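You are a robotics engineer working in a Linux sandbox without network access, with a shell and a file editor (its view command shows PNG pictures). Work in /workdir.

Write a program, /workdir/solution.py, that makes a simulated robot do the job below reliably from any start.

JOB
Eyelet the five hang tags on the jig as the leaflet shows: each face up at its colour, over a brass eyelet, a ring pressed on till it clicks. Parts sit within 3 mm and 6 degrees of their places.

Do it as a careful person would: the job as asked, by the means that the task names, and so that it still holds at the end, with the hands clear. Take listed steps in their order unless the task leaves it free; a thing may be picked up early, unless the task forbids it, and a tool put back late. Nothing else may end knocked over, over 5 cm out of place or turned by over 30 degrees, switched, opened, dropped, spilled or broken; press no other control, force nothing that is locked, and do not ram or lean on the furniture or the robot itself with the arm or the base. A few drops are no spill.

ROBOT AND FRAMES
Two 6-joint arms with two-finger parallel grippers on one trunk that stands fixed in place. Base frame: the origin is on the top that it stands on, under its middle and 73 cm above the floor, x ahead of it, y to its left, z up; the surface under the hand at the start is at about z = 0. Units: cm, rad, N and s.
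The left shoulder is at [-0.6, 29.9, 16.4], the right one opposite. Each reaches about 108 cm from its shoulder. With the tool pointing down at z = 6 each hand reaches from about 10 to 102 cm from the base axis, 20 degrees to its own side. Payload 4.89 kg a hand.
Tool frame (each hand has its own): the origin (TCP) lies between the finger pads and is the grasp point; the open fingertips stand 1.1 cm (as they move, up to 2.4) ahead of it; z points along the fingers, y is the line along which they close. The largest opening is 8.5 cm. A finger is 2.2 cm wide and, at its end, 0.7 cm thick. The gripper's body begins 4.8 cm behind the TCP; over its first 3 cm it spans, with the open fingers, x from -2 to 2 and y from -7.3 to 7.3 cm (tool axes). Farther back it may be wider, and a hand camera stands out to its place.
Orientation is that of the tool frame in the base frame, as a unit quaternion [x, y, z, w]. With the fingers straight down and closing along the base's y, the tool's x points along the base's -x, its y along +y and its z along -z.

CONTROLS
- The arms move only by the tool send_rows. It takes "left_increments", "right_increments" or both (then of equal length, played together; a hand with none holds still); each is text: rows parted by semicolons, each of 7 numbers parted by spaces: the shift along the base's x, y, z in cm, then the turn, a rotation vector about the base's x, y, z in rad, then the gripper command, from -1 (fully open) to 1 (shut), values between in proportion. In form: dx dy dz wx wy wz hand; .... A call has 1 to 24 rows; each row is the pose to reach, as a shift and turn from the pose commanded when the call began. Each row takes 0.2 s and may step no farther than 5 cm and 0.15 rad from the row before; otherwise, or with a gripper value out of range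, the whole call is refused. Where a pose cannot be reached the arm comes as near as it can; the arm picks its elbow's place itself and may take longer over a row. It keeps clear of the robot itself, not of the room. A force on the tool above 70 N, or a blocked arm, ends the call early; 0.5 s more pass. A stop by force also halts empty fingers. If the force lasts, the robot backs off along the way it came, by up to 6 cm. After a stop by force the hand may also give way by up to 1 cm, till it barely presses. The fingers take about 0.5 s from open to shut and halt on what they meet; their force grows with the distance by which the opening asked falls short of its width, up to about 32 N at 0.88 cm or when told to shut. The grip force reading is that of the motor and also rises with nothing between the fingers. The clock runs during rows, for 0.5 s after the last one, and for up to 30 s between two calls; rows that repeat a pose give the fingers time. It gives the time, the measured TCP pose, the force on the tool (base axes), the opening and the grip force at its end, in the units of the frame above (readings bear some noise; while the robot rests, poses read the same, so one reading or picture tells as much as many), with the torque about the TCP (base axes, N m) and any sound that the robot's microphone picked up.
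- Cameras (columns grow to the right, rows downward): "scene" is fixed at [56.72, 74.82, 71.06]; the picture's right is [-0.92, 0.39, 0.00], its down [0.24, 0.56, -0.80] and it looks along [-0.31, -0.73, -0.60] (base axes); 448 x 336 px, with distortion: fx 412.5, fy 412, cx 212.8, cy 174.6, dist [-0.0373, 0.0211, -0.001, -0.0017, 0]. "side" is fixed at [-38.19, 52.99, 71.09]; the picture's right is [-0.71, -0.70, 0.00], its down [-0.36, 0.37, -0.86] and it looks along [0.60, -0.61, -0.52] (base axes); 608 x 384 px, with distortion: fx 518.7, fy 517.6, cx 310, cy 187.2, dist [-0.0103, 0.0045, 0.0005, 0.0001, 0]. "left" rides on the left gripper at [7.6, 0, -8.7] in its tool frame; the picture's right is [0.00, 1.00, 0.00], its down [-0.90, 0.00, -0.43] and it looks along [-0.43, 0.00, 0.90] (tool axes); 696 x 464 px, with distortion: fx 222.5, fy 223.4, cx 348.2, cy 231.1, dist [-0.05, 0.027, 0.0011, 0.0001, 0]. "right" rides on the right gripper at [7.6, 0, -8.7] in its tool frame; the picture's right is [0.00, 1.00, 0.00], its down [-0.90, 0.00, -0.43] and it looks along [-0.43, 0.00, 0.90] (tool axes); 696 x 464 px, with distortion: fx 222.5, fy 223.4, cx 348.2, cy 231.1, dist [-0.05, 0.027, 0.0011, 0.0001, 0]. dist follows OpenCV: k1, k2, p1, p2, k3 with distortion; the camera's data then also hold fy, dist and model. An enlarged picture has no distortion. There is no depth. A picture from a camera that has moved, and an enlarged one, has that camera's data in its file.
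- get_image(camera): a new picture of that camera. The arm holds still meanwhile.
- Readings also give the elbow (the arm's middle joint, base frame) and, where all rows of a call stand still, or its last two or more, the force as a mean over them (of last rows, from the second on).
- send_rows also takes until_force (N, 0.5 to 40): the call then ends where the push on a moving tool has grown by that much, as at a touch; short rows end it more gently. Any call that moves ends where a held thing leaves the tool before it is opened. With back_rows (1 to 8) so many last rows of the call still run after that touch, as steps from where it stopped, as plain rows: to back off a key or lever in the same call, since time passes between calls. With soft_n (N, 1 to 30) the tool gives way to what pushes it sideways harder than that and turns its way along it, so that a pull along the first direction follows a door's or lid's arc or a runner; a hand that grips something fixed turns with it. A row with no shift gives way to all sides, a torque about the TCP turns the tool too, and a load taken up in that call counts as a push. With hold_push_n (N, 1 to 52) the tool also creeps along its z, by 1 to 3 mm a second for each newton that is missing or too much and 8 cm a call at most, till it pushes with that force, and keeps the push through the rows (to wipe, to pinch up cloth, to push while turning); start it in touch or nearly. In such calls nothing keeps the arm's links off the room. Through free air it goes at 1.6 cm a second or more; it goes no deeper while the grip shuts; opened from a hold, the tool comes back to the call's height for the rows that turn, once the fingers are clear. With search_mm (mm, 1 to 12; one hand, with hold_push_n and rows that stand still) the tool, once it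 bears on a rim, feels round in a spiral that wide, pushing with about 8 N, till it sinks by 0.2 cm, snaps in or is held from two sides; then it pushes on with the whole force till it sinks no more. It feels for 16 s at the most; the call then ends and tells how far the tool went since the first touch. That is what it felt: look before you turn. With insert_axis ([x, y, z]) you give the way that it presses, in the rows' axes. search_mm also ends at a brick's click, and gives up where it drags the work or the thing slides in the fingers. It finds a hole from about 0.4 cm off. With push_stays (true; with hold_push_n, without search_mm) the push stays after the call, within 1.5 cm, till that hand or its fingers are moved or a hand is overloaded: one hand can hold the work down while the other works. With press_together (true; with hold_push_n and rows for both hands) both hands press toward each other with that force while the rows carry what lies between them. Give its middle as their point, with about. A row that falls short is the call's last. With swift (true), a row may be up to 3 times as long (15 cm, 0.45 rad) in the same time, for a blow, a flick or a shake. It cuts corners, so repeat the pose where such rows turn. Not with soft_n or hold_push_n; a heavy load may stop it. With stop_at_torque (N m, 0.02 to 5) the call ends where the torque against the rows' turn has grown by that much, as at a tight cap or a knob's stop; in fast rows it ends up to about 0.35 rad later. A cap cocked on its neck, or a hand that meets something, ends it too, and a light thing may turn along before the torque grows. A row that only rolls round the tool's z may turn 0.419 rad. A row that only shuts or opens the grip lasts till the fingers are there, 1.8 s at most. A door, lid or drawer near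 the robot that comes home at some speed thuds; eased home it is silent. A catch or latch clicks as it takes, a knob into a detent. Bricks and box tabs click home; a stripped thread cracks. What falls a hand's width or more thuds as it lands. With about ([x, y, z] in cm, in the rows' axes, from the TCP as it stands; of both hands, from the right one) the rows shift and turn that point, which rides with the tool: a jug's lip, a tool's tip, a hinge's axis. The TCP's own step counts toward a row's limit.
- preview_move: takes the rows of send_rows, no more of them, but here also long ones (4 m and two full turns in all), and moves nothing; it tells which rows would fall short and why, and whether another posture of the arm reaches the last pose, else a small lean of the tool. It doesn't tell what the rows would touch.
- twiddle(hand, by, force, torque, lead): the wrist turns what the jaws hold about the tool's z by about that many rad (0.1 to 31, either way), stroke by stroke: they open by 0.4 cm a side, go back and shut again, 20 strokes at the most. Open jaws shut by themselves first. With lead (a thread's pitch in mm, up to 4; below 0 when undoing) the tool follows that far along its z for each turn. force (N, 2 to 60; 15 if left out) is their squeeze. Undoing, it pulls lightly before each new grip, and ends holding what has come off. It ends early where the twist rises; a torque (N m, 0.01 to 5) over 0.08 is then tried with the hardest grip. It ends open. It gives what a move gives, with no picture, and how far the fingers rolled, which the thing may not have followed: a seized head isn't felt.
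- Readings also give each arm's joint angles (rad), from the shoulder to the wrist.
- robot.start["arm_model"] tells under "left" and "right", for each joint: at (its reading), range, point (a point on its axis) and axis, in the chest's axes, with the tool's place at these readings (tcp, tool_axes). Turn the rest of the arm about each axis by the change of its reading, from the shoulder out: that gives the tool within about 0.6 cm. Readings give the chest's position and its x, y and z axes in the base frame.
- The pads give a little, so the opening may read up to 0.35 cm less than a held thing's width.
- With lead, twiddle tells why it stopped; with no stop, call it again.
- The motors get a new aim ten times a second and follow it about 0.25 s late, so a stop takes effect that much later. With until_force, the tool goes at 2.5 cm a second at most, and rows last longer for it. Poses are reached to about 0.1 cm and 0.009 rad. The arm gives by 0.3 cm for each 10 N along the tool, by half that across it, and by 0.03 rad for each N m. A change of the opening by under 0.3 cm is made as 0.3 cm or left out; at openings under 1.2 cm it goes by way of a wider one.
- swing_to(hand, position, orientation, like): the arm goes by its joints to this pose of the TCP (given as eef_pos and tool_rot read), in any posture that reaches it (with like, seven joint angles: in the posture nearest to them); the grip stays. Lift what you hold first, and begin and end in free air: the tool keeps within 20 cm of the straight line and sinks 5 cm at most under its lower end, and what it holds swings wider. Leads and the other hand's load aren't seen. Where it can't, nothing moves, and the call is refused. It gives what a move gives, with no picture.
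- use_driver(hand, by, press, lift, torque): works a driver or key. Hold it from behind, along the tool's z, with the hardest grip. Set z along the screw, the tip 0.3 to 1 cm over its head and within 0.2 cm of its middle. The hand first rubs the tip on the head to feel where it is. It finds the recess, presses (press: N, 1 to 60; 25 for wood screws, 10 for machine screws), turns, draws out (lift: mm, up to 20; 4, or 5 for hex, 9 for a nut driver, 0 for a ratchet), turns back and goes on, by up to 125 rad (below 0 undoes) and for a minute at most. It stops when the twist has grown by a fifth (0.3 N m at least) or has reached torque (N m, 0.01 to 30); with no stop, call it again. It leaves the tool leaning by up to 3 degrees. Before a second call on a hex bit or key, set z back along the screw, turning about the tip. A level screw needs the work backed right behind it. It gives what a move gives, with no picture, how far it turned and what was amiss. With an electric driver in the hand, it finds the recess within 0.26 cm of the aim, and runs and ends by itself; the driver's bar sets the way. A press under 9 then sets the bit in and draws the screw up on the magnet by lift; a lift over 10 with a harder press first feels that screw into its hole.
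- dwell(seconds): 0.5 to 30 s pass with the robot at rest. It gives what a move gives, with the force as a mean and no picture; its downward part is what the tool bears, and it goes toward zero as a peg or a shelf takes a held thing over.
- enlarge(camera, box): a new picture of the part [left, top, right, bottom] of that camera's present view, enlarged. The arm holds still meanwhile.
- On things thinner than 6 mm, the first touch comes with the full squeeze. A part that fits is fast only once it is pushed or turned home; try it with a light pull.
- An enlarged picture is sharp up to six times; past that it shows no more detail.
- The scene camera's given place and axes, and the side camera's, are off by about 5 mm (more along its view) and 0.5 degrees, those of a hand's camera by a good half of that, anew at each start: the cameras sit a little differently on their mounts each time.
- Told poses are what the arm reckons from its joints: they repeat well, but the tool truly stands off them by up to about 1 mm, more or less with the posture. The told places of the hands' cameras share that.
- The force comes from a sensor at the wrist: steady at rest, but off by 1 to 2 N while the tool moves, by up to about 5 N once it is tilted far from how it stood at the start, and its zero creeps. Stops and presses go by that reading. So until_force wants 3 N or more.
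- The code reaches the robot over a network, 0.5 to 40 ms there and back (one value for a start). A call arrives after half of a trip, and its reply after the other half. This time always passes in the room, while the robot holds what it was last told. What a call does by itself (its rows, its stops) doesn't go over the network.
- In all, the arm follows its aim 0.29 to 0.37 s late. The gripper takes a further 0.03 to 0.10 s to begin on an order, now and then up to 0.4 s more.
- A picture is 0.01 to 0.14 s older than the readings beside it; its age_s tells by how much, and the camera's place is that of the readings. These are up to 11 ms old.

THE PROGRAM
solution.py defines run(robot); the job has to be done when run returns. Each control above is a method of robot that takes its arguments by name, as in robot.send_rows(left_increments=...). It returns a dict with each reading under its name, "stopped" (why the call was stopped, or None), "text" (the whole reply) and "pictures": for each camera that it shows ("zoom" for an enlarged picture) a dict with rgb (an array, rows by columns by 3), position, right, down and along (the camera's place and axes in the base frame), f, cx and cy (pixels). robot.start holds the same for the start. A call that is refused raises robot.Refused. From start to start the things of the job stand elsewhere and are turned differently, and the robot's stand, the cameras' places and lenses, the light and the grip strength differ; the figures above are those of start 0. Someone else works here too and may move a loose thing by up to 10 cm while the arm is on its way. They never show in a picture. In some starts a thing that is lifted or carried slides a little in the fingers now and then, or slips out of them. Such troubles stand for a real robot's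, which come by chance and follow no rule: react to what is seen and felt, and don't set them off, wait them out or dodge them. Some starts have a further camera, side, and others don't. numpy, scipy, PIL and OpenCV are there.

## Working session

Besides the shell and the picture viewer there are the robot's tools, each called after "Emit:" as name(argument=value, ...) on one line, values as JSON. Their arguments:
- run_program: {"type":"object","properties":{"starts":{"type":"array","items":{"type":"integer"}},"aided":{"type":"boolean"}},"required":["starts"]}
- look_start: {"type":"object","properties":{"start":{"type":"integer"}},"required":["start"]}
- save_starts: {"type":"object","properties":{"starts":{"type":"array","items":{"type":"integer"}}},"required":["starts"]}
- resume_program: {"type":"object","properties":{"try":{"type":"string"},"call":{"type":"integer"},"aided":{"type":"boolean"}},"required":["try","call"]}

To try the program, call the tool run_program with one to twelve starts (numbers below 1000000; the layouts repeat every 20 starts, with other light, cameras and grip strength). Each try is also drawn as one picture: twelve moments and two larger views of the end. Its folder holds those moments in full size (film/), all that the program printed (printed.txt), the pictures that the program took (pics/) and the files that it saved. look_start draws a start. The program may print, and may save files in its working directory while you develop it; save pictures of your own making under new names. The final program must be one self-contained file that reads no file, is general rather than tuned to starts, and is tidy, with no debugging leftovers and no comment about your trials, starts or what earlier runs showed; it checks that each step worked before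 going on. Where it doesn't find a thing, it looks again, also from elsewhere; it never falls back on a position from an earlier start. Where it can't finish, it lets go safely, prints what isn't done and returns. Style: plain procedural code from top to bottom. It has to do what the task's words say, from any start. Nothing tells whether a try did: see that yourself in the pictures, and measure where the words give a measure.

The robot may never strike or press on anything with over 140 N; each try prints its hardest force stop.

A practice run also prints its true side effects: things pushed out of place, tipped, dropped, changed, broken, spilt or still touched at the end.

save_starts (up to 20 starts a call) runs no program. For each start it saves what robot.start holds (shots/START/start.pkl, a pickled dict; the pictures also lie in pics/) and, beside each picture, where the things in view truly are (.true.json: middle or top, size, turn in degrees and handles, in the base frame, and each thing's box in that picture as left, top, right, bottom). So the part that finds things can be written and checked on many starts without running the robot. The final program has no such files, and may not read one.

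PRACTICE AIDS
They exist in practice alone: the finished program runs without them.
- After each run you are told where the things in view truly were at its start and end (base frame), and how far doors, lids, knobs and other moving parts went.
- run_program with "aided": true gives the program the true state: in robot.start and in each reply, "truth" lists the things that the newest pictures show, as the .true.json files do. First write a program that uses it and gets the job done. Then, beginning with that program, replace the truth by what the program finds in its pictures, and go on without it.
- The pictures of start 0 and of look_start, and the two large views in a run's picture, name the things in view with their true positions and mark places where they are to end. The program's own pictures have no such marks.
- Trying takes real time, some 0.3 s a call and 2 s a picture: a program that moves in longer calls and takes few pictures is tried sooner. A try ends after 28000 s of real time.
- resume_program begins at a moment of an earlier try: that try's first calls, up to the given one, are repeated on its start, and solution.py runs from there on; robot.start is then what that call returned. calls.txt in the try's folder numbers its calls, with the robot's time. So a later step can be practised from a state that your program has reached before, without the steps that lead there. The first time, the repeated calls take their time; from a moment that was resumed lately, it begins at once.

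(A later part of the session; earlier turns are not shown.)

```bash
cd /workdir; cat dev/src/50_plan.py dev/src/60_find.py
```

```text
# ---------------------------------------------------------------- planning grips and routes

def hand_boxes(opening):
    """Lower and upper corners of boxes round the fingers, the body and the camera, in the tool frame."""
    solids = gripper_solids(opening) + [block((-4, -4.5, -20), (4, 4.5, -8)), block((2, -4.5, -13), (10, 4.5, -6.8))]
    return np.array([solid[1] for solid in solids]), np.array([solid[2] for solid in solids])


def clearance(tool, boxes, points):
    local = carry(inv(tool), points[np.linalg.norm(points - tool[:3, 3], axis=1) < 24])[:, None]
    gaps = np.maximum(np.maximum(boxes[0] - local, local - boxes[1]), 0)
    return np.sqrt((gaps ** 2).sum(2).min(initial=9.0))


def lowest(tool, boxes):
    return tool[2, 3] + np.minimum(boxes[0] * tool[2, :3], boxes[1] * tool[2, :3]).sum(1).min()


def fixed_points(job):
    """Points on the leaflet and on the robot's own post and feet."""
    points = [job[hand]["foot"] + 7.5 * direction(a) + z * UP for hand in HANDS for a in around(24) for z in (1, 4, 7)]
    points += [2.5 * direction(a) + z * UP for a in around(8) for z in range(1, 40, 2)]
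    if job["leaflet"] is not None:
        face = [(z * LEAFLET_SLOPE, y, z) for z in np.arange(0, LEAFLET_H, 1.5)
                for y in np.linspace(-LEAFLET_HALF - 0.5, LEAFLET_HALF + 0.5, 25)]
        points += list(carry(job["leaflet"], face))
    return np.array(points)


def obstacle_points(job, skip=None):
    """Points on all that the hand has to keep clear of."""
    clouds = [fixed_points(job)]
    clouds += [carry(part["pose"], SHAPES[part["kind"]]["rims"][::2, :3]) for part in job["loose"] if part is not skip]
    if job["jig"] is not None:
        tops = [(x + dx, y, PIN_TOP) for x in STATION_X for dx, y in ((0, ANVIL_Y), (EAR_X, REST_Y), (-EAR_X, REST_Y))]
        clouds += [carry(job["jig"], jig_shape(job["laid"])["rims"][:, :3]), carry(job["jig"], tops)]
    return np.vstack(clouds)


def heading(hand, wrist_bearing, wrist_reach):
    return wrist_bearing + SIDE[hand] * np.arcsin(WRIST_SIDE / max(wrist_reach, WRIST_SIDE))


def stance(job, hand, tool):
    """A tool pose in the arm's terms: the wrist's bearing and reach, the height, the roll, and the lean."""
    wrist = carry(tool, (0, 0, -WRIST_BACK)) - job[hand]["foot"]
    lean = lean_to(-tool[:3, 2])
    yaw, reach = tool_yaw(frame(turn=-lean) @ tool), np.hypot(*wrist[:2])
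    roll = wrapped(yaw - heading(hand, bearing(wrist), reach))
    return np.array([bearing(wrist), reach, tool[2, 3], roll, *carry(spun(-yaw), lean)[:2]])


def tool_in(job, hand, held_stance):
    wrist_bearing, reach, height, roll, *lean = held_stance
    tool = spun(roll + heading(hand, wrist_bearing, reach)) @ frame(turn=(*lean, 0)) @ tool_pose((0, 0, 0), 0)
    tool[:3, 3] = job[hand]["foot"] + reach * direction(wrist_bearing) + WRIST_BACK * tool[:3, 2]
    tool[2, 3] = height
    return tool


def within_reach(job, hand, tool):
    _, reach, _, roll, *_ = stance(job, hand, tool)
    return WRIST_REACH[0] < reach < WRIST_REACH[1] and abs(roll) < ROLL_LIMIT


def routes(job, hand, start, goal):
    """Ways from start to goal that sweep round the arm's foot and never roll through the wrist's stop."""
    hub = stance(job, hand, tool_pose((30, 14 * SIDE[hand], 0), 0))[:2]
    for height, by_hub in ((TRAVEL_Z, False), (TRAVEL_Z, True), (22.0, False), (22.0, True)):
        first, last = stance(job, hand, start), stance(job, hand, goal)
        first[2], last[2] = max(first[2], height), max(last[2], height)
        if not by_hub and height == TRAVEL_Z and np.linalg.norm(change(start, goal) / (2, 2, 9, .3, .3, .3)) < 1:
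            yield [goal]
        stops = [first, *[np.r_[hub, end[2:]] for end in (first, last) if by_hub], last]
        poses = [tool_in(job, hand, first)]
        for a, b in zip(stops, stops[1:]):
            shares = np.linspace(0, 1, 41)
            fine = [tool_in(job, hand, a + share * (b - a)) for share in shares]
            steps = [np.linalg.norm(change(p, q) / (3.4, 3.4, 3.4, .135, .135, .135)) for p, q in zip(fine, fine[1:])]
            done = np.r_[0, np.cumsum(steps)]
            marks = np.interp(np.linspace(0, done[-1], int(done[-1]) + 2)[1:], done, shares)
            poses += [tool_in(job, hand, a + share * (b - a)) for share in marks]
        yield poses + [goal]


def passable(job, hand, poses):
    """Whether the robot itself finds every pose in reach."""
    chosen = [poses[int(index)] for index in np.unique(np.linspace(0, len(poses) - 1, 24).round())]
    try:
        return "every row is in reach" in job["robot"].preview_move(**rows_for(job, hand, chosen))["text"]
    except job["robot"].Refused:
        return False


def clear_routes(job, hand, start, goal, load=None):
    """The routes on which the hand and its load keep clear of the leaflet and the robot's post and feet."""
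    points, boxes = fixed_points(job), hand_boxes(job[hand]["opening"])
    if load is not None:
        body = carry(load["grip"], SHAPES[load["kind"]]["rims"][:, :3])
        boxes = np.vstack([boxes[0], body.min(0)]), np.vstack([boxes[1], body.max(0)])
    needed = min(1.0, 0.8 * clearance(start, boxes, points), 0.8 * clearance(goal, boxes, points))
    for poses in routes(job, hand, start, goal):
        if all(clearance(pose, boxes, points) >= needed for pose in poses):
            yield poses


def route_to(job, hand, goal, then=()):
    """A route to goal from which the poses in then can be reached too, or None."""
    if not all(within_reach(job, hand, pose) for pose in (goal, *then)):
        return None
    for poses in clear_routes(job, hand, job[hand]["aim"], goal, job[hand]["held"]):
        if passable(job, hand, poses + list(then)):
            return poses
    return None


def park(job, hand):
    """Takes a hand up and out to its own side."""
    if not job[hand]["parked"]:
        poses = route_to(job, hand, tool_pose((38, 33 * SIDE[hand], 48), 0))
        job[hand]["parked"] = poses is not None and not move(job, hand, poses)


def other(hand):
    return HANDS[1 - HANDS.index(hand)]


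def go_to(job, hand, goal):
    """Parks the other hand and takes this one to goal. Gives whether it arrived."""
    park(job, other(hand))
    poses = route_to(job, hand, goal)
    return poses is not None and not move(job, hand, poses)


def grip_on(kind, yaw, pitch):
    """The tool's pose in a part's frame. A leaning hand grips near the lower corner of its pads."""
    part = PARTS[kind]
    corner = min(1.0, 1.6 * abs(pitch))
    height = part["tips"] + (PAD_HALF - corner) * abs(np.sin(pitch))
    pad = (-np.sign(pitch) * corner, 0, finger_tip(part["width"]))
    return tool_pose((part["grip_x"], 0, height), yaw, pitch) @ inv(frame(pad))


def approach_opening(kind):
    return PARTS[kind]["width"] + 1.0


def hover_over(tool):
    return shifted(tool, HOVER * UP)


def awkwardness(job, hand, tool, boxes, points):
    """What speaks against a pose: little room round the hand, or a wrist near its stop. Infinite if it won't do."""
    if not (within_reach(job, hand, tool) and within_reach(job, hand, hover_over(tool))):
        return np.inf
    room = clearance(tool, boxes, points)
    return np.inf if room < 0.12 else 0.25 / min(room, 1.2) + 0.05 * stance(job, hand, tool)[3] ** 2


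def set_downs(job, hand, kind, in_hand, target, points):
    """Tool poses that bring a part, held at in_hand, to target: (awkwardness, pose), the best first."""
    boxes = hand_boxes(approach_opening(kind) - 0.3)
    tools = [target @ spun(angle) @ inv(in_hand) for angle in around(1 if kind == "tag" else 16)]
    rated = [(awkwardness(job, hand, tool, boxes, points), tool) for tool in tools]
    return sorted((pair for pair in rated if pair[0] < np.inf), key=lambda pair: pair[0])


def points_round_seat(job, target):
    """The obstacles for a hand at a seat; what lies right under the fingers there is allowed for by the grip."""
    points = obstacle_points(job)
    local = carry(inv(target), points)
    return points[(np.abs(local[:, 1]) > 3.0) | (np.abs(local[:, 0] + 1.0) > 3.5)]


def plan_grip(job, part, target):
    """A hand, a route and a tool pose with which the part can be taken and then brought to target, or None."""
    kind, pose = part["kind"], part["pose"]
    boxes, points = hand_boxes(approach_opening(kind)), obstacle_points(job, skip=part)
    seat_points = points_round_seat(job, target)
    ground = carry(pose, SHAPES[kind]["rims"][:, :3])[:, 2].min() + min(0.1, PARTS[kind]["tips"] - 0.4)
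    near_hand = "left" if pose[1, 3] > 0 else "right"
    options = []
    for hand in HANDS:
        for pitch in (0, 0.15, -0.15, 0.3, -0.3, 0.45, -0.45, 0.6, -0.6):
            for yaw in around(2 if kind == "tag" else 16):
                grip = grip_on(kind, yaw, pitch)
                tool = pose @ grip
                cost = awkwardness(job, hand, tool, boxes, points) if lowest(tool, boxes) > ground else np.inf
                cost += 2.5 * abs(pitch) + 0.5 * np.linalg.norm(lean_to(-tool[:3, 2])) + 1.5 * (hand != near_hand)
                cost += sum(3.0 for failed in part["failed"] if np.linalg.norm(change(failed, tool)[3:]) < 0.6)
                if cost < np.inf:
                    options.append((cost, hand, grip))
    options.sort(key=lambda option: option[0])
    tries = dict.fromkeys(HANDS, 0)
    for _, hand, grip in options:
        tool = pose @ grip
        ends = set_downs(job, hand, kind, inv(grip), target, seat_points) if tries[hand] < 14 else []
        if not ends:
            continue
        tries[hand] += 1
        park(job, other(hand))
        poses = route_to(job, hand, hover_over(tool), [tool])
        load = dict(kind=kind, grip=inv(grip))
        onward = (way + [end] for _, end in ends[:3]
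                  for way in clear_routes(job, hand, hover_over(tool), hover_over(end), load))
        if poses is not None and any(passable(job, hand, poses + way) for way in onward):
            return hand, poses, tool
    return None


# ---------------------------------------------------------------- finding things

def load_solids(job, hand, view):
    held = job[hand]["held"]
    return [] if held is None else solids_at(SHAPES[held["kind"]]["solids"], view["tool"] @ held["grip"])


def patch_seen(job, view, jig, station, blockers=()):
    """The colour of a station's patch, or None where it is hidden."""
    points = carry(jig, grid(STATION_X[station] + PATCH_AT[0], PATCH_AT[1], 0.6, 0.4, 0.02))
    return colour_at(view, points, solids_at(jig_shape(job["laid"])["solids"], jig) + list(blockers))


def jig_in(job, hand, view, guess, reach, turn):
    """The jig's pose in a view, within reach (cm) and turn (rad) of the guess, or None."""
    shape, exact, blockers = jig_shape(job["laid"]), jig_shape(job["laid"], False), load_solids(job, hand, view)
    guesses = [guess @ spun(angle) for angle in 0.035 * np.arange(-int(turn / 0.035), int(turn / 0.035) + 1)]
    rated = []
    for start in [guess] + [pose for _, pose in search(view, shape, guesses, reach, 3, blockers, count=3)]:
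        score, pose = fit(view, shape, start, JIG_SPREAD, 0.7, blockers)
        # The stations look alike but for their colours, so a fit that is a station off must lose.
        if job[hand]["patches"] is not None:
            colours = [patch_seen(job, view, pose, station, blockers) for station in STATIONS]
            score -= 0.1 * sum(colour is not None and station_for(job, hand, colour) != station
                               for station, colour in enumerate(colours))
        rated.append((score - 0.08 * (apart(pose, guess) > 2 and reach < 20), pose))
    score, pose = max(rated, key=lambda pair: pair[0])
    note("jig", view, score, pose, [pair[0] for pair in rated])
    return fit(view, exact, pose, JIG_SPREAD, 0.2, blockers)[1] if score > 0.55 else None


def find_jig(job, hand):
    """Looks for the jig from above, from one place after another."""
    for x, y, yaw in ((27, 0, 0), (27, -6, np.pi / 2), (27, 6, -np.pi / 2), (34, 0, 0)):
        if go_to(job, hand, tool_pose((x, y, 25), yaw)):
            pose = jig_in(job, hand, look(job, hand), frame((27, 0, MAT_H + PLATE_H)), 22, np.pi)
            if pose is not None:
                job["jig"] = pose
                return True
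    return False


def find_leaflet(job, hand):
    if go_to(job, hand, tool_pose((42, 0, 30), 0)):
        view = look(job, hand)
        guesses = [frame((48, 0, MAT_H), (0, 0, angle)) for angle in np.linspace(-0.4, 0.4, 41)]
        score, pose = search(view, SHAPES["leaflet"], guesses, 14, 3)[0]
        note("leaflet", view, score, pose)
        job["leaflet"] = pose if score > 0.45 else None
    return job["leaflet"] is not None


def feel_plate(job, hand):
    """The height of the plate's middle as the fingertips feel it, or None."""
    job[hand]["opening"] = 1.2
    on_plate = job["jig"] @ frame((0, -0.3, finger_tip(1.2)))
    yaw = tool_yaw(tool_now(job, hand))
    goal = tool_pose(on_plate[:3, 3] - 1.2 * UP, yaw)
    if not go_to(job, hand, shifted(goal, 4.5 * UP)):
        return None
    short = lower(job, hand, goal, UP, 2.4)
    height = tool_now(job, hand)[2, 3] - finger_tip(opening_now(job, hand))
    rise(job, hand, 5)
    return height if short > 0.15 else None


def calibrate(job, hand):
    """Finds how a camera truly sits on its hand: the jig must look the same from four sides, at the height felt."""
    arm, shape = job[hand], jig_shape(job["laid"], False)
    arm["opening"] = FULL_OPENING
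    middle = job["jig"][:3, 3]
    ahead = heading(hand, bearing(middle - arm["foot"]), np.linalg.norm((middle - arm["foot"])[:2]))
    sightings = []
    for roll, height in ((2.3, 12), (0.8, 7), (-0.8, 12), (-2.3, 7)):
        if go_to(job, hand, tool_pose(middle + height * UP, ahead + SIDE[hand] * roll)):
            view = look(job, hand)
            pose = jig_in(job, hand, view, job["jig"], 2, 0.05)
            if pose is not None:
                sightings.append((view, pose, edge_pairs(view, shape, pose, 2)))
    height = feel_plate(job, hand) if len(sightings) >= 3 else None
    if height is None:
        return False
    jig = shifted(job["jig"], (height - middle[2]) * UP)

    def misfit(trial):
        return np.concatenate([misfit_of(pairs, stepped(view["told"], trial[:6]), view["lens"], stepped(jig, trial[6:]))
                               for view, _, pairs in sightings])

    weights, unknowns = np.concatenate([pairs[3] for _, _, pairs in sightings]), np.zeros(12)
    for tolerance in (20, 3, 1):
        unknowns = solve(misfit, weights, unknowns, np.array((.3, .3, .5, .01, .01, .01, 2, 2, .01, .05, .05, .1)), tolerance)
    note("calibration", None, np.median(np.abs(misfit(unknowns))), unknowns, height)
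    if np.median(np.abs(misfit(unknowns))) > 0.8:
        return False
    arm["mount_error"], job["jig"] = stepped(np.eye(4), unknowns[:6]), stepped(jig, unknowns[6:])
    arm["patches"] = patch_tints(job, sightings)
    return arm["patches"] is not None


def grid(x, y, half_x, half_y, z):
    return np.array([(x + dx, y + dy, z) for dx in np.linspace(-half_x, half_x, 7) for dy in np.linspace(-half_y, half_y, 5)])


def tint(colour):
    """Where a colour lies on the colour wheel; near 0 for white and grey."""
    red, green, blue = np.log(np.asarray(colour) + 15)
    return np.array([red - (green + blue) / 2, (green - blue) * np.sqrt(0.75)])


def patch_tints(job, sightings):
    """The tint of each station's colour patch over several views, or None."""
    tints = []
    for station in STATIONS:
        colours = [patch_seen(job, view, pose, station) for view, pose, _ in sightings]
        seen = [tint(colour) for colour in colours if colour is not None]
        if not seen:
            return None
        tints.append(np.median(seen, axis=0))
    return np.array(tints)


def station_for(job, hand, colour):
    """The station whose patch is most like a tag's colour."""
    patches = job[hand]["patches"]
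    tints = np.vstack([patches, tint(colour)]) - patches[np.linalg.norm(patches, axis=1).argmin()]
    tints /= np.linalg.norm(tints, axis=1, keepdims=True) + 0.15
    return int(np.linalg.norm(tints[:-1] - tints[-1], axis=1).argmin())


def resting(kind, place, lean, angle):
    """A round part over place that leans about the level axis at angle, its lowest point on the level of place."""
    shape = SHAPES[kind]
    pose = frame(turn=lean * direction(angle)) @ frame((0, 0, -shape["level"]))
    return shifted(pose, place - carry(pose, shape["rims"][:, :3])[:, 2].min() * UP)


def foot_of(part):
    """The point on the ground under a part's middle."""
    shape = SHAPES[part["kind"]]
    middle = carry(part["pose"], (0, 0, shape["level"]))
    return np.r_[middle[:2], carry(part["pose"], shape["rims"][:, :3])[:, 2].min()]


def kind_by_colour(view, kind, pose):
    """Whether the outline at pose is filled with brass, with black, or with neither."""
    body = np.vstack([round_rim(radius, z, 1)[:, :3] for radius, z in FILLINGS[kind]])
    inside = colour_at(view, carry(pose, body), solids_at(SHAPES[kind]["solids"], pose))
    if inside is None:
        return None
    redness, yellowness = tint(inside)
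    note("colour", None, kind, inside, tint(inside))
    if min(redness, yellowness) > 0.1 and redness + yellowness > 0.35:
        return "eyelet"
    return "ring" if np.hypot(redness, yellowness) < 0.35 else None


def round_part_in(view, kind, place, reach):
    """A round part near place, upright, leaning or lying: its pose, or None."""
    shape, best = SHAPES[kind], (0.0, None)
    for lean, count, handicap in ((0, 1, 0.0), (0.45, 8, 0.02), (LYING[kind], 24, 0.08)):
        if best[0] < 0.75:
            guess = search(view, shape, [resting(kind, place, lean, angle) for angle in around(count)], reach, 14)[0][1]
            score, pose = fit(view, shape, guess, (0.4, 0.4, 0.4, 0.2, 0.2, 1e-3), 0.17)
            best = max(best, (score - handicap, pose), key=lambda pair: pair[0])
    score, pose = best
    if score > 0.3 and tilt(pose) < 0.07:
        score, pose = fit(view, shape, frame(pose[:3, 3]), (0.4, 0.4, 0.4, 1e-3, 1e-3, 1e-3), 0.06)
    note(kind, view, score, pose)
    return pose if score > 0.55 and kind_by_colour(view, kind, pose) == kind else None


def tag_in(view, guess, reach):
    """A tag near the guess, pointing either way: its pose, or None."""
    shape, about_middle = SHAPES["tag"], frame(((TAG_NOSE - TAG_TAIL) / 2, 0, 0))
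    fits = []
    for turn in (0, np.pi):
        guesses = [guess @ about_middle @ spun(turn + angle) @ inv(about_middle) for angle in np.linspace(-0.12, 0.12, 9)]
        start = search(view, shape, guesses, reach, 8)[0][1]
        fits.append(fit(view, shape, start, (0.4, 0.4, 0.5, 0.02, 0.02, 0.05), 0.3))
    score, pose = max(fits, key=lambda pair: pair[0])
    note("tag", view, score, pose, [pair[0] for pair in fits])
    return pose if score > 0.6 else None


def look_closely(job, hand, kind, guess, reach):
    """An enlarged look at a loose part near the guess. Gives the part, or None."""
    view = look(job, hand, kind, guess, reach + 0.3)
    part = dict(kind=kind, pose=guess, station=None, failed=[])
    part["pose"] = tag_in(view, guess, reach) if kind == "tag" else round_part_in(view, kind, foot_of(part), reach)
    if part["pose"] is None:
        return None
    if kind == "tag":
        colour = colour_at(view, carry(part["pose"], grid(-3.5, 0, 4.2, 1.8, TAG_H)))
        if colour is None:
            return None
        part["station"] = station_for(job, hand, colour)
    return part


def spots(view, kind, level):
    """Where a wide view shows something small that is brass or black, as the kind is: (strength, point) pairs."""
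    scale = 4
    centre = np.r_[(view["camera"][:2, 3] + view["tool"][:2, 3]) / 2, level]
    image, points, valid = plan_view(view, centre, 42 * scale, scale)
    tone = np.log(np.maximum(image, 0) + 12)
    sign = (tone[..., :2].mean(2) - tone[..., 2] if kind == "eyelet" else -tone.mean(2)).astype(np.float32)
    wide = cv2.getStructuringElement(cv2.MORPH_ELLIPSE, (4 * scale + 1,) * 2)
    small = cv2.GaussianBlur(cv2.morphologyEx(sign, cv2.MORPH_TOPHAT, wide), (0, 0), 0.6 * scale)
    peaks = (small == cv2.dilate(small, wide)) & (cv2.erode(valid.astype(np.uint8), wide) > 0) & (small > 0.15)
    return list(zip(small[peaks], points[peaks]))


def known_solids(job):
    solids = solids_at(jig_shape(job["laid"])["solids"], job["jig"])
    for part in job["loose"]:
        solids += solids_at(SHAPES[part["kind"]]["solids"], part["pose"])
    return solids + solids_at([block((0, -LEAFLET_HALF - 1, -1), (20, LEAFLET_HALF + 1, 3))], job["leaflet"])


def suspects(job, view, kind):
    """Poses at which a wide view may show a loose part of this kind, the likeliest first."""
    shape, eye, rated = SHAPES[kind], view["camera"][:3, 3], []
    if kind == "tag":
        guesses = [frame((*eye[:2], MAT_H + STAND_H), (0, 0, angle)) for angle in around(72)]
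        for _, guess in search(view, shape, guesses, 26, 3, count=14):
            rated.append(fit(view, shape, guess, (0.5, 0.5, 0.3, 0.01, 0.01, 0.1), 0.6))
    else:
        for strength, point in spots(view, kind, MAT_H + 0.3):
            score, pose = search(view, shape, [frame(point - 0.4 * UP)], 0.8, 7)[0]
            rated.append((score * min(1.0, strength / 0.3) * 1.5, pose))
    note("suspects", view, kind, [(round(score, 2), pose[:3, 3]) for score, pose in rated])
    solids = known_solids(job)
    return [pose for score, pose in sorted(rated, key=lambda pair: -pair[0])
            if score > 0.45 and apart(pose, view["camera"]) < 30
            and not hidden(middle_of(kind, pose)[None], eye, solids)[0]]


def middle_of(kind, pose):
    return carry(pose, ((TAG_NOSE - TAG_TAIL) / 2 if kind == "tag" else 0, 0, SHAPES[kind]["level"]))


def known_near(job, kind, pose, distance):
    return [part for part in job["loose"]
            if np.linalg.norm((middle_of(part["kind"], part["pose"]) - middle_of(kind, pose))[:2]) < distance]


def missing(job, kind):
    """How many parts of a kind are neither on the jig nor known to lie somewhere."""
    return len(STATIONS) - sum(kind == laid for _, laid in job["laid"]) - sum(kind == part["kind"] for part in job["loose"])


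def survey(job, kinds, near=None):
    """Looks over the table, from one place after another, till all parts of these kinds are accounted for."""
    outlooks = OUTLOOKS if near is None else [(*near[:2], 0.0)] + sorted(OUTLOOKS, key=lambda at: np.hypot(*(at[:2] - near[:2])))
    for x, y, yaw in outlooks:
        wanted = [kind for kind in kinds if missing(job, kind) > 0]
        hand = "left" if y > 0 else "right"
        job[hand]["opening"] = FULL_OPENING
        if wanted and go_to(job, hand, tool_pose((x, y, 22), yaw)):
            view = look(job, hand)
            for kind in wanted:
                for guess in suspects(job, view, kind)[:8]:
                    if missing(job, kind) > 0 and not known_near(job, kind, guess, 2.0):
                        part = look_closely(job, hand, kind, guess, 1.0)
                        if part is not None and not known_near(job, kind, part["pose"], 1.5):
                            job["loose"].append(part)
```

```bash
cd /workdir; cat dev/src/70_steps.py dev/src/80_run.py dev/dbg.py dev/build.sh dev/lib.py dev/show.py
```

```text
# ---------------------------------------------------------------- taking parts

def forget(job, part):
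    job["loose"] = [each for each in job["loose"] if each is not part]


def holding(job, hand):
    return job[hand]["held"] is not None and opening_now(job, hand) > job[hand]["opening"] + 0.3


def let_go(job, hand):
    """Opens just wide enough to free the part, and rises clear of it."""
    held, job[hand]["held"] = job[hand]["held"], None
    set_opening(job, hand, max(PARTS[held["kind"]]["width"], opening_now(job, hand)) + 0.75)
    rise(job, hand, HOVER)


def take(job, part, target):
    """Picks a loose part up, so held that it can be brought to target. Gives the hand, or None."""
    kind, width = part["kind"], PARTS[part["kind"]]["width"]
    plan = plan_grip(job, part, target)
    if plan is None:
        part["failed"].append(part["pose"])
        return None
    hand, poses, tool = plan
    job[hand]["opening"] = approach_opening(kind) + 1.0
    if move(job, hand, poses):
        part["failed"].append(tool)
        return None
    seen = look_closely(job, hand, kind, part["pose"], 1.0)
    if seen is None or seen["station"] != part["station"]:
        forget(job, part)
        return None
    was = part["pose"]
    part["pose"] = seen["pose"] if kind == "tag" else turned_like(seen["pose"], was)
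    if np.linalg.norm(change(was, part["pose"]) / (0.7, 0.7, 2, 0.15, 0.15, 0.15)) > 1:
        return None
    tool = part["pose"] @ inv(was) @ tool
    job[hand]["opening"] = approach_opening(kind)
    if move(job, hand, [shifted(tool, 3 * UP)]) or lower(job, hand, tool, UP, 1.5) > PARTS[kind]["spare"]:
        part["failed"].append(tool)
        rise(job, hand, HOVER)
        return None
    grip = inv(tool_now(job, hand)) @ part["pose"]
    job[hand]["held"] = dict(part, tool=tool, grip=shifted(grip, (0, -grip[1, 3], 0)))
    if abs(set_opening(job, hand, width - 0.9) - width + 0.05) > 0.35:
        part["failed"].append(tool)
        let_go(job, hand)
        return None
    forget(job, part)
    rise(job, hand, HOVER)
    return hand


def see_grip(job, hand):
    """Measures how the held part lies between the pads. Gives whether it is seen there."""
    held = job[hand]["held"]
    kind, grip, shape = held["kind"], held["grip"], SHAPES[held["kind"]]
    if kind != "tag":
        grip = grip @ spun(bearing(grip[1, :3]) - np.pi / 2)
    view = look(job, hand, kind, tool_now(job, hand) @ grip, 0.8)
    expected, pivot = view["tool"] @ grip, frame((PARTS[kind]["grip_x"], 0, shape["level"]))
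    starts = [expected]
    for pitches in ((0,), (-0.1, 0.1), (-0.2, -0.35, -0.5, -0.7), (0.2, 0.35, 0.5, 0.7)):
        guesses = [expected @ pivot @ frame(turn=(0, pitch, 0)) @ inv(pivot) for pitch in pitches]
        starts.append(search(view, shape, guesses, 1.0, 16)[0][1])
    fits = [fit(view, shape, start, (0.4, 0.1, 0.3, 0.02, 0.3, 0.02), 0.12, expected=expected) for start in starts]
    score, pose = max(fits, key=lambda pair: pair[0])
    note("grip " + kind, view, score, pose, change(np.eye(4), inv(expected) @ pose), [pair[0] for pair in fits])
    if score > 0.42:
        held["grip"] = inv(view["tool"]) @ pose
    return score > 0.42


# ---------------------------------------------------------------- laying parts on the jig

def laid_solids(job, station, kinds):
    return [solid for kind in kinds if (station, kind) in job["laid"]
            for solid in solids_at(SHAPES[kind]["solids"], job["jig"] @ seat(station, kind))]


def track_jig(job, hand):
    """Checks from where the hand stands that the jig is still in its place, and follows it if not."""
    was = job["jig"]
    pose = jig_in(job, hand, look(job, hand), was, 11, 0.04)
    if pose is None:
        find_jig(job, hand)
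        return False
    job["jig"] = pose
    return apart(pose, was) < 1.0


def see_seat(job, hand, station, kind):
    """Where a part is to go, measured on the pin or the eyelet that it goes over; None if that isn't seen."""
    peg = "anvil" if kind == "eyelet" else "eyelet"
    expected = job["jig"] @ seat(station, peg)
    view = look(job, hand, peg, expected, 0.8)
    blockers = load_solids(job, hand, view) + laid_solids(job, station, ["tag"])
    guess = search(view, SHAPES[peg], [expected], 0.4, 30, blockers)[0][1]
    score, pose = fit(view, SHAPES[peg], guess, (0.2, 0.2, 0.06, 0.003, 0.003, 1e-3), 0.08, blockers, expected)
    note("seat " + peg, view, score, pose, change(expected, pose))
    return shifted(job["jig"] @ seat(station, kind), pose[:3, 3] - expected[:3, 3]) if score > 0.45 else None


def viewpoint(job, kind, tool, target):
    """A pose near the hover from which the camera sees past the held part to its seat."""
    if kind != "tag":
        return hover_over(tool)
    forward = direction(tool_yaw(tool))
    aside = target[:3, 1] * np.sign((job["jig"][:3, 3] + 0.1 * target[:3, 1] - target[:3, 3]) @ target[:3, 1])
    return shifted(hover_over(tool), 5.5 * aside + 3.0 * forward * (forward @ target[:3, 0] > 0))


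def bring(job, hand, station, skip=0):
    """Carries the held part to where its seat can be seen; skip picks another side. Gives whether it got there."""
    kind, grip = job[hand]["held"]["kind"], job[hand]["held"]["grip"]
    target = job["jig"] @ seat(station, kind)
    tools = [tool for _, tool in set_downs(job, hand, kind, grip, target, points_round_seat(job, target))]
    for tool in (tools[skip:] + tools[:skip])[:10]:
        for stop in (viewpoint(job, kind, tool, target), hover_over(tool)):
            poses = route_to(job, hand, stop, [hover_over(tool), tool])
            if poses is not None:
                return not move(job, hand, poses)
    return False


def thread(job, hand, target, feel):
    """Lowers the held part over its peg, feeling round for it if asked. Gives whether it may be let go."""
    kind, grip = job[hand]["held"]["kind"], job[hand]["held"]["grip"]
    depth, axis = PARTS[kind]["peg"] - PARTS[kind]["seat"], target[:3, 2]
    goal = (target if kind == "tag" else turned_like(target, tool_now(job, hand) @ grip)) @ inv(grip)
    if move(job, hand, [hover_over(goal), shifted(goal, (depth + 1.2) * axis)], stride=2.0):
        return False
    short = lower(job, hand, shifted(goal, -0.15 * axis), axis, depth + 0.55) - 0.15
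    note("thread", None, kind, short, change(goal, tool_now(job, hand)))
    if feel and abs(short - depth) < 0.35 and holding(job, hand):
        play(job, hand, [job[hand]["aim"]] * 3, hold_push_n=8, search_mm=3, insert_axis=list(-axis))
        short = (tool_now(job, hand)[:3, 3] - goal[:3, 3]) @ axis
        note("felt", None, kind, short, change(goal, tool_now(job, hand)))
    if short < depth - 0.3:
        return True
    rise(job, hand, HOVER)
    return False


def seated(job, hand, station, kind):
    """The pose of a part that the hand's camera shows in its seat, or None."""
    expected, shape = job["jig"] @ seat(station, kind), SHAPES[kind]
    view = look(job, hand, kind, expected, 0.9)
    blockers = laid_solids(job, station, list(PARTS)[list(PARTS).index(kind) + 1:])
    guess = search(view, shape, [expected], 0.6, 10 if kind == "tag" else 20, blockers)[0][1]
    spread = (0.3, 0.3, 0.15, 0.05, 0.05, 0.05 if kind == "tag" else 1e-3)
    score, pose = fit(view, shape, guess, spread, 0.12, blockers, expected)
    off = change(np.eye(4), inv(expected) @ pose)
    note("seated " + kind, view, score, pose, off)
    limits = (0.5, 0.5, 0.4, 0.1, 0.06, 0.06) if kind == "tag" else (0.5, 0.5, 0.4, 0.12, 0.12, 1.0)
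    right_colour = kind == "tag" or kind_by_colour(view, kind, pose) == kind
    return pose if score > 0.5 and right_colour and (np.abs(off) < limits).all() else None


def stand_over(job, hand, station, turn=0.0):
    """Brings an empty, upright hand over a station, this one if it can, about turn from how it stands.

    Gives the hand that stands there, or None.
    """
    target = job["jig"] @ seat(station, "ring")
    points, yaw = points_round_seat(job, target), tool_yaw(tool_now(job, hand)) + turn
    for each in (hand, other(hand)):
        options = set_downs(job, each, "ring", inv(grip_on("ring", 0, 0)), turned_like(target, spun(yaw)), points)
        options.sort(key=lambda pair: pair[0] + 0.5 * abs(wrapped(tool_yaw(pair[1]) - yaw)))
        for _, tool in options[:8]:
            park(job, other(each))
            poses = route_to(job, each, hover_over(tool), [tool])
            if poses is not None:
                job[each]["opening"] = approach_opening("tag")
                return None if move(job, each, poses) else each
    return None


def confirm(job, hand, station, kind):
    """Whether a part sits in its seat, as seen from where the hand is or else from another side."""
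    if seated(job, hand, station, kind) is not None:
        return True
    hand = stand_over(job, hand, station, 1.6)
    if hand is not None:
        track_jig(job, hand)
    return hand is not None and seated(job, hand, station, kind) is not None


def put_back(job, hand):
    """Sets the held part down where it came from."""
    held = job[hand]["held"]
    tools = set_downs(job, hand, held["kind"], held["grip"], held["pose"], obstacle_points(job))
    for tool in [tool for _, tool in tools[:6]] + [held["tool"]]:
        poses = route_to(job, hand, hover_over(tool), [tool])
        if poses is not None and not move(job, hand, poses):
            lower(job, hand, shifted(tool, -0.8 * UP), UP, 2.5)
            break
    else:
        lower(job, hand, shifted(tool_now(job, hand), -tool_now(job, hand)[2, 3] * UP), UP, 2.0)
    let_go(job, hand)


def lay(job, hand, station):
    """Lays the held part in its seat, and ends with an empty hand. Gives whether the part sits there."""
    kind, misses, tracked = job[hand]["held"]["kind"], 0, False
    for _ in range(7):
        there = holding(job, hand) and bring(job, hand, station, 3 * misses)
        if not holding(job, hand):
            break
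        if there and not tracked and not track_jig(job, hand):
            tracked = True
            continue
        target = see_seat(job, hand, station, kind) if there and see_grip(job, hand) else None
        if target is not None and (thread(job, hand, target, misses > 0) or not holding(job, hand)):
            let_go(job, hand)
            return confirm(job, hand, station, kind)
        misses, tracked = misses + 1, False
        if misses == 4:
            break
    if holding(job, hand):
        put_back(job, hand)
    else:
        job[hand]["held"] = None
    return False


def press(job, hand, station):
    """Presses a ring with the shut fingertips, harder step by step, till it clicks. Gives whether it did."""
    clicks = job["clicks"]
    for attempt in range(3):
        hand = stand_over(job, hand, station, 1.2 * attempt)
        if hand is None:
            return False
        if attempt:
            track_jig(job, hand)
        ring = seated(job, hand, station, "ring")
        if ring is None:
            continue
        axis, top = job["jig"][:3, 2], ring[:3, 3] + (RING_H + finger_tip(0)) * job["jig"][:3, 2]
        goal = frame(top, lean_to(axis)) @ tool_pose((0, 0, 0), tool_yaw(tool_now(job, hand)))
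        set_opening(job, hand, 0.0)
        move(job, hand, [shifted(goal, 2 * axis)])
        idle, depth = np.array(job["reading"][hand + "_force"]), 0.0
        short = lower(job, hand, shifted(goal, -0.7 * axis), axis, 1.4) - 0.7
        touch = job[hand]["aim"]
        while abs(short) < 0.55 and job["clicks"] == clicks and depth < 3.2:
            push = (job["reading"][hand + "_force"] - idle) @ axis
            if push > PRESS_LIMIT - 3:
                break
            depth += min(12.0, PRESS_LIMIT - push) * GIVE
            if play(job, hand, steps_through(job[hand]["aim"], [shifted(touch, -depth * axis)], 0.2), pressing=True):
                break
        note("press", None, station, short, depth, job["reading"][hand + "_force"], job["clicks"] - clicks)
        play(job, hand, steps_through(job[hand]["aim"], [shifted(touch, 0.4 * axis)], 0.25))
        rise(job, hand, HOVER - 1)
        if job["clicks"] > clicks:
            return True
    return False


# ---------------------------------------------------------------- the job

def prepare(job):
    """Clears the hands, finds the leaflet and the jig, and calibrates both cameras. Gives whether all that worked."""
    for hand in HANDS:
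        tool = tool_now(job, hand)
        move(job, hand, [shifted(tool, (40 - tool[2, 3]) * UP), tool_pose((38, tool[1, 3], 40), 0)])
    if not any(find_leaflet(job, hand) for hand in HANDS):
        return False
    return all(any(find_jig(job, hand) and calibrate(job, hand) for _ in range(3)) for hand in HANDS)


def fill(job, station, kind):
    """Fetches a part for a station and lays it there. Gives the hand that did it, or None."""
    lost_at = None
    for _ in range(10):
        if lost_at is not None or not parts_for(job, station, kind):
            survey(job, [kind], lost_at)
        parts, lost_at = parts_for(job, station, kind), None
        if not parts:
            return None
        hand = take(job, parts[0], job["jig"] @ seat(station, kind))
        if hand is None:
            lost_at = parts[0]["pose"][:2, 3] if missing(job, kind) else None
        elif lay(job, hand, station):
            job["laid"].add((station, kind))
            return hand
        else:
            lost_at = tool_now(job, hand)[:2, 3]
    return None


def parts_for(job, station, kind):
    parts = [part for part in job["loose"] if part["kind"] == kind and part["station"] in (None, station)]
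    return sorted(parts, key=lambda part: (len(part["failed"]), tilt(part["pose"])))


def run(robot):
    job = new_job(robot)
    if prepare(job):
        survey(job, ["tag", "eyelet", "ring"])
        below = None
        for kind in PARTS:
            for station in STATIONS:
                if below is None or (station, below) in job["laid"]:
                    clicks = job["clicks"]
                    hand = fill(job, station, kind)
                    if kind == "ring" and hand is not None and (job["clicks"] > clicks or press(job, hand, station)):
                        job["pressed"].add(station)
            below = kind
    for hand in HANDS:
        park(job, hand)
    for station in STATIONS:
        undone = [kind + " not laid" for kind in PARTS if (station, kind) not in job["laid"]]
        if station not in job["pressed"]:
            print("Not done at station %d: %s" % (station + 1, ", ".join(undone + ["ring not pressed home"])))


# ---- development hooks
import pickle
np.set_printoptions(precision=3,suppress=True,linewidth=220)
LOG=open('log.txt','w',buffering=1)
VIEWS=[]
def short(x):
    if isinstance(x,np.ndarray) and x.shape==(4,4): return '<%s %s>'%(np.round(x[:3,3],2),np.round(Rotation.from_matrix(x[:3,:3]).as_rotvec(),3))
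    if isinstance(x,float): return '%.3f'%x
    if isinstance(x,(list,tuple)): return '['+' '.join(short(y) for y in x)+']'
    return str(x)
NOTES=open('notes.pkl','wb')
def note(what,view,*a):
    print(what,'' if view is None else 'v%03d'%view['id'],*[short(x) for x in a],file=LOG)
    pickle.dump((what,None if view is None else view['id'],a),NOTES); NOTES.flush()
_make_view=make_view
def make_view(picture,mount,mount_error,opening):
    v=_make_view(picture,mount,mount_error,opening); v['id']=len(VIEWS)
    p=dict(picture); p['rgb']=cv2.imencode('.png',np.asarray(picture['rgb']))[1]
    pickle.dump((p,mount,mount_error,opening),open('v%03d.pkl'%v['id'],'wb')); VIEWS.append(1)
    return v
CALLS=[0]; LAST=[None]
class Counted:
    def __init__(s,r): s.r=r; s.start=r.start; s.Refused=r.Refused
    def __getattr__(s,n):
        f=getattr(s.r,n)
        def g(**k):
            CALLS[0]+=1
            r=f(**k); LAST[0]=r
            return r
        return g
_new_job=new_job
def new_job(robot): return _new_job(Counted(robot))
_play=play
def play(job,hand,poses,**o):
    t=_play(job,hand,poses,**o); r=job['reading']
    extra={k:v for k,v in r.items() if not any(s in k for s in ('eef_pos','tool_rot','_force','mean force','_ft_','_width','joint','_elbow','chest','truth','pictures','text','stopped')) and k!='t'}
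    print('   c%d t%.1f %s n%d'%(CALLS[0],r['t'],hand[0],len(poses)),np.round(poses[-1][:3,3],2),'err',np.round(change(poses[-1],tool_now(job,hand))[:3],2),'F',r[hand+'_force'],'w',r[hand+'_width'],r[hand+'_grasp_force'],o or '',(t or '')[:90],extra or '',file=LOG)
    return t
_passable=passable
def passable(job,hand,poses):
    ok=_passable(job,hand,poses)
    if not ok: print('      preview no',hand,short(poses[-1]),len(poses),LAST[0]['text'].split('(',1)[-1][:60].replace('\n',' '),file=LOG)
    return ok
def traced(name):
    f=globals()[name]
    def g(job,*a,**k):
        print('>',name,*[short(x['pose']) if isinstance(x,dict) else short(x) for x in a][:3],file=LOG)
        r=f(job,*a,**k); print('<',name,short(r),'c%d'%CALLS[0],file=LOG); return r
    globals()[name]=g
for n in ('take','lay','press','survey','put_back','find_jig','fill'): traced(n)
#!/bin/bash
# build.sh [extra files]: concatenates the sources (and development extras) into solution.py
cd /workdir; cat dev/src/*.py "$@" > solution.py; python3 -m py_compile solution.py && wc -l solution.py
import os; os.environ.setdefault('OMP_NUM_THREADS','1'); os.environ.setdefault('OPENBLAS_NUM_THREADS','1')
import glob,pickle,time,sys
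exec(compile(''.join(open(f).read() for f in sorted(glob.glob('/workdir/dev/src/*.py'))),'src','exec'))
np.set_printoptions(precision=3,suppress=True,linewidth=170)
def overlay(view,items,crop=None,size=None):
    im=np.clip(view['image'],0,255).astype(np.uint8)[:,:,::-1].copy(); U=[]
    for shape,pose,*b in items:
        P,T=shown_edges(shape,pose,view['camera'][:3,3],view['gripper']+list(b[0] if b else []))
        for u,v in to_pixels(view['camera'],view['lens'],carry(pose,P)):
            if abs(u)<2000 and abs(v)<2000: cv2.circle(im,(int(u*16),int(v*16)),10,(255,0,255),-1,cv2.LINE_AA,4)
    return im
def sheet(ims,cols,out,scale=1):
    H=max(i.shape[0] for i in ims);W=max(i.shape[1] for i in ims)
    ims=[cv2.copyMakeBorder(i,0,H-i.shape[0],0,W-i.shape[1],0) for i in ims]
    while len(ims)%cols: ims.append(ims[0]*0)
    im=np.vstack([np.hstack(ims[i:i+cols]) for i in range(0,len(ims),cols)])
    cv2.imwrite(out,cv2.resize(im,None,fx=scale,fy=scale,interpolation=cv2.INTER_AREA))
def load_view(f,mount_error=None):
    p,mount,me,op=pickle.load(open(f,'rb')); p['rgb']=cv2.imdecode(p['rgb'],1)
    return make_view(p,mount,me if mount_error is None else mount_error,op)
# show.py run out cols scale filter...  : overlays of the noted fits
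exec(open('/workdir/dev/lib.py').read())
def notes(run):
    f=open(run+'/notes.pkl','rb'); N=[]
    while True:
        try: N.append(pickle.load(f))
        except Exception: return N
if __name__=='__main__':
    run,cols,sc=sys.argv[1],int(sys.argv[2]),float(sys.argv[3]); N=notes(run); ims=[]
    for a in sys.argv[4:]:
        ids=[int(a)] if a.isdigit() else [n[1] for n in N if n[0].startswith(a) and n[1] is not None]
        for i in dict.fromkeys(ids):
            v=load_view(f'{run}/v{i:03d}.pkl'); items=[]; txt='v%d'%i
            for w,j,x in N:
                k=w.split()[-1]
                if j==i and (k in SHAPES or k=='jig') and len(x)>1 and isinstance(x[1],np.ndarray):
                    items.append((SHAPES[k] if k in SHAPES else jig_shape(()),x[1])); txt+=' %s %.2f'%(w,x[0])
            im=overlay(v,items); cv2.putText(im,txt,(5,22),0,0.8,(0,255,255),2); ims.append(im)
    sheet(ims,cols,'/workdir/dev/m.png',sc)
```

```bash
cd /workdir; grep -nE '^(>|<) (fill|take|lay|put_back)|^grip tag|^seat eyelet|^jig|^thread|^seated tag' runs/011_start0/log.txt | cut -c1-210 | sed -n '45,130p'
```

```text
232:< take right c205
233:> lay right 4
235:jig v056 0.879 <[26.69  0.68  2.13] [-0.004 -0.004  0.713]> [0.879 0.879 0.409 0.248]
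241:thread  eyelet 0.688 [ 0.019 -0.002  0.688  0.003  0.     0.002]
247:< lay True c217
248:< fill right c217
249:> fill 0 tag
250:> take <[27.25 28.46  1.59] [ 0.001 -0.008  0.052]> <[14.55 -4.85  3.12] [-0.007  0.002  2.284]>
259:< take left c228
260:> lay left 0
263:jig v061 0.843 <[26.68  0.78  2.22] [-0.004  0.     0.71 ]> [0.843 0.843 0.356 0.159]
264:grip tag v062 0.920 <[14.48 -4.79  8.01] [-0.004 -0.004  2.284]> [ 0.035  0.022 -0.042 -0.001 -0.006 -0.004] [0.920 0.919 0.920 0.919 0.605]
265:seat eyelet v063 0.000 <[14.11 -5.14  3.08] [0.001 0.003 2.282]> [-0.4 -0.4  0.   0.   0.   0. ]
267:jig v064 0.846 <[26.67  0.76  2.23] [-0.005 -0.     0.71 ]> [0.846 0.846 0.363 0.161]
268:grip tag v065 0.917 <[14.51 -4.7   8.22] [-0.004 -0.005  2.284]> [ 0.004  0.001 -0.003 -0.001  0.     0.   ] [0.917 0.917 0.915 0.916 0.537]
269:seat eyelet v066 0.000 <[14.1  -5.15  3.09] [-0.001  0.004  2.281]> [-0.4 -0.4  0.   0.   0.   0. ]
271:jig v067 0.847 <[26.67  0.77  2.24] [-0.004 -0.     0.71 ]> [0.847 0.847 0.361 0.163]
272:grip tag v068 0.919 <[14.53 -4.7   8.32] [-0.005  0.005  2.275]> [-0.001  0.     0.001 -0.001 -0.    -0.   ] [0.919 0.919 0.918 0.918 0.548]
273:seat eyelet v069 0.000 <[14.1  -5.14  3.12] [-0.001  0.005  2.281]> [-0.4 -0.4  0.   0.   0.   0. ]
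275:jig v070 0.847 <[26.68  0.77  2.24] [-0.004 -0.     0.71 ]> [0.847 0.847 0.363 0.166]
276:grip tag v071 0.919 <[14.53 -4.7   8.32] [-0.005  0.005  2.275]> [ 0. -0.  0. -0. -0. -0.] [0.918 0.918 0.919 0.917 0.550]
277:seat eyelet v072 0.000 <[14.11 -5.14  3.11] [-0.     0.004  2.281]> [-0.4 -0.4  0.   0.   0.   0. ]
278:> put_back left
285:< put_back None c256
286:< lay False c256
292:> take <[27.28 28.5   1.53] [-0.032 -0.005  0.047]> <[14.51 -4.74  3.31] [-0.     0.004  2.281]>
300:< take left c269
301:> lay left 0
304:jig v076 0.840 <[26.69  0.76  2.24] [-0.004 -0.001  0.71 ]> [0.840 0.840 0.153 0.353]
305:grip tag v077 0.922 <[14.55 -4.71  8.37] [ 0.156 -0.064  2.281]> [ 0.001  0.024  0.088  0.006 -0.141 -0.001] [0.922 0.921 0.921 0.921 0.319]
306:seat eyelet v078 0.000 <[14.13 -5.15  3.09] [0.001 0.002 2.282]> [-0.4 -0.4  0.   0.   0.   0. ]
308:jig v079 0.847 <[26.71  0.79  2.23] [-0.005 -0.002  0.71 ]> [0.847 0.847 0.371 0.260]
309:grip tag v080 0.912 <[14.63 -4.66  8.34] [0.007 0.005 2.278]> [-0.002 -0.001  0.003  0.006 -0.001 -0.   ] [0.912 0.912 0.911 0.911 0.621]
310:seat eyelet v081 0.000 <[14.13 -5.13  3.1 ] [-0.002  0.003  2.281]> [-0.4 -0.4  0.   0.   0.   0. ]
312:jig v082 0.850 <[26.69  0.79  2.24] [-0.005 -0.001  0.71 ]> [0.850 0.850 0.371 0.260]
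313:grip tag v083 0.915 <[14.61 -4.66  8.33] [-0.002  0.011  2.287]> [ 0.001  0.    -0.005  0.005  0.001  0.   ] [0.915 0.915 0.915 0.915 0.621]
314:seat eyelet v084 0.000 <[14.11 -5.13  3.1 ] [-0.003  0.004  2.281]> [-0.4 -0.4  0.   0.   0.   0. ]
316:jig v085 0.847 <[26.66  0.79  2.24] [-0.004 -0.001  0.71 ]> [0.847 0.847 0.365 0.258]
317:grip tag v086 0.905 <[14.57 -4.74  8.22] [-0.001  0.004  2.278]> [-0.001 -0.001 -0.003  0.003  0.001 -0.   ] [0.904 0.904 0.905 0.904 0.628]
318:seat eyelet v087 0.000 <[14.09 -5.13  3.1 ] [-0.001  0.003  2.281]> [-0.4 -0.4  0.   0.   0.   0. ]
319:> put_back left
326:< put_back None c297
327:< lay False c297
333:> take <[27.26 28.5   1.59] [0.   0.   0.05]> <[14.49 -4.73  3.3 ] [-0.001  0.003  2.281]>
341:< take left c310
342:> lay left 0
345:jig v091 0.830 <[26.68  0.77  2.25] [-0.005 -0.     0.71 ]> [0.830 0.830 0.344 0.150]
346:grip tag v092 0.904 <[14.57 -4.74  8.28] [ 0.005 -0.001  2.294]> [-0.023  0.023 -0.038  0.    -0.01   0.008] [0.904 0.904 0.903 0.902 0.540]
347:seat eyelet v093 0.000 <[14.11 -5.14  3.13] [-0.     0.005  2.281]> [-0.4 -0.4  0.   0.   0.   0. ]
349:jig v094 0.839 <[26.7   0.76  2.23] [-0.005 -0.001  0.71 ]> [0.839 0.839 0.354 0.157]
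350:grip tag v095 0.915 <[14.57 -4.73  8.33] [-0.006  0.009  2.283]> [ 0.003  0.     0.004  0.    -0.001  0.   ] [0.915 0.915 0.914 0.915 0.551]
351:seat eyelet v096 0.000 <[14.13 -5.15  3.09] [-0.001  0.004  2.281]> [-0.4 -0.4  0.   0.   0.   0. ]
353:jig v097 0.837 <[26.68  0.77  2.24] [-0.004 -0.     0.711]> [0.837 0.837 0.346 0.152]
354:grip tag v098 0.917 <[14.55 -4.73  8.23] [-0.006  0.009  2.284]> [-0.     0.001 -0.     0.    -0.     0.   ] [0.917 0.917 0.917 0.917 0.551]
355:seat eyelet v099 0.000 <[14.12 -5.16  3.11] [0.    0.004 2.282]> [-0.4 -0.4  0.   0.   0.   0. ]
357:jig v100 0.847 <[26.68  0.76  2.27] [-0.004 -0.     0.711]> [0.847 0.847 0.365 0.166]
358:grip tag v101 0.908 <[14.55 -4.73  8.37] [ 0.005 -0.001  2.284]> [ 0.001  0.    -0.002 -0.     0.     0.   ] [0.907 0.907 0.908 0.907 0.553]
359:seat eyelet v102 0.000 <[14.12 -5.16  3.14] [-0.     0.004  2.282]> [-0.4 -0.4  0.   0.   0.   0. ]
360:> put_back left
367:< put_back None c338
368:< lay False c338
374:> take <[27.25 28.6   1.51] [-0.032 -0.004  0.043]> <[14.52 -4.76  3.34] [-0.     0.004  2.282]>
382:< take left c351
383:> lay left 0
386:jig v106 0.844 <[26.69  0.78  2.26] [-0.005 -0.     0.71 ]> [0.844 0.844 0.365 0.163]
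387:grip tag v107 0.914 <[14.61 -4.74  8.31] [0.011 0.002 2.292]> [-0.033  0.03  -0.018  0.006 -0.009  0.006] [0.913 0.914 0.914 0.913 0.521]
388:seat eyelet v108 0.000 <[14.12 -5.14  3.12] [-0.001  0.004  2.281]> [-0.4 -0.4  0.   0.   0.   0. ]
390:jig v109 0.847 <[26.69  0.77  2.24] [-0.005 -0.001  0.71 ]> [0.847 0.847 0.364 0.160]
391:grip tag v110 0.912 <[14.53 -4.69  8.29] [0.001 0.007 2.284]> [-0.002 -0.001  0.004  0.004  0.001  0.   ] [0.912 0.912 0.912 0.912 0.532]
392:seat eyelet v111 0.000 <[14.11 -5.14  3.11] [-0.002  0.005  2.281]> [-0.4 -0.4  0.   0.   0.   0. ]
394:jig v112 0.848 <[26.68  0.77  2.25] [-0.005 -0.001  0.71 ]> [0.848 0.848 0.366 0.162]
395:grip tag v113 0.912 <[14.53 -4.69  8.29] [0.003 0.011 2.284]> [ 0.    -0.     0.     0.003  0.    -0.   ] [0.912 0.912 0.912 0.912 0.534]
396:seat eyelet v114 0.000 <[14.11 -5.14  3.12] [-0.003  0.005  2.281]> [-0.4 -0.4  0.   0.   0.   0. ]
398:jig v115 0.850 <[26.68  0.78  2.25] [-0.005 -0.001  0.71 ]> [0.850 0.850 0.366 0.168]
399:grip tag v116 0.914 <[14.53 -4.69  8.29] [0.004 0.014 2.284]> [-0.    -0.    -0.     0.003 -0.     0.   ] [0.914 0.914 0.914 0.914 0.537]
400:seat eyelet v117 0.000 <[14.11 -5.14  3.12] [-0.002  0.005  2.281]> [-0.4 -0.4  0.   0.   0.   0. ]
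401:> put_back left
408:< put_back None c379
409:< lay False c379
415:> take <[27.32 28.59  1.56] [ 0.001 -0.007  0.046]> <[14.51 -4.74  3.32] [-0.002  0.005  2.281]>
423:< take left c392
424:> lay left 0
427:jig v121 0.848 <[26.69  0.77  2.25] [-0.004 -0.     0.71 ]> [0.848 0.848 0.362 0.163]
428:grip tag v122 0.912 <[14.56 -4.73  8.27] [ 0.001 -0.003  2.289]> [-0.006  0.029 -0.013 -0.001 -0.01   0.008] [0.912 0.912 0.912 0.912 0.547]
429:seat eyelet v123 0.000 <[14.12 -5.15  3.13] [-0.     0.005  2.281]> [-0.4 -0.4  0.   0.   0.   0. ]
431:jig v124 0.843 <[26.7   0.75  2.24] [-0.004 -0.001  0.71 ]> [0.843 0.843 0.356 0.163]
```

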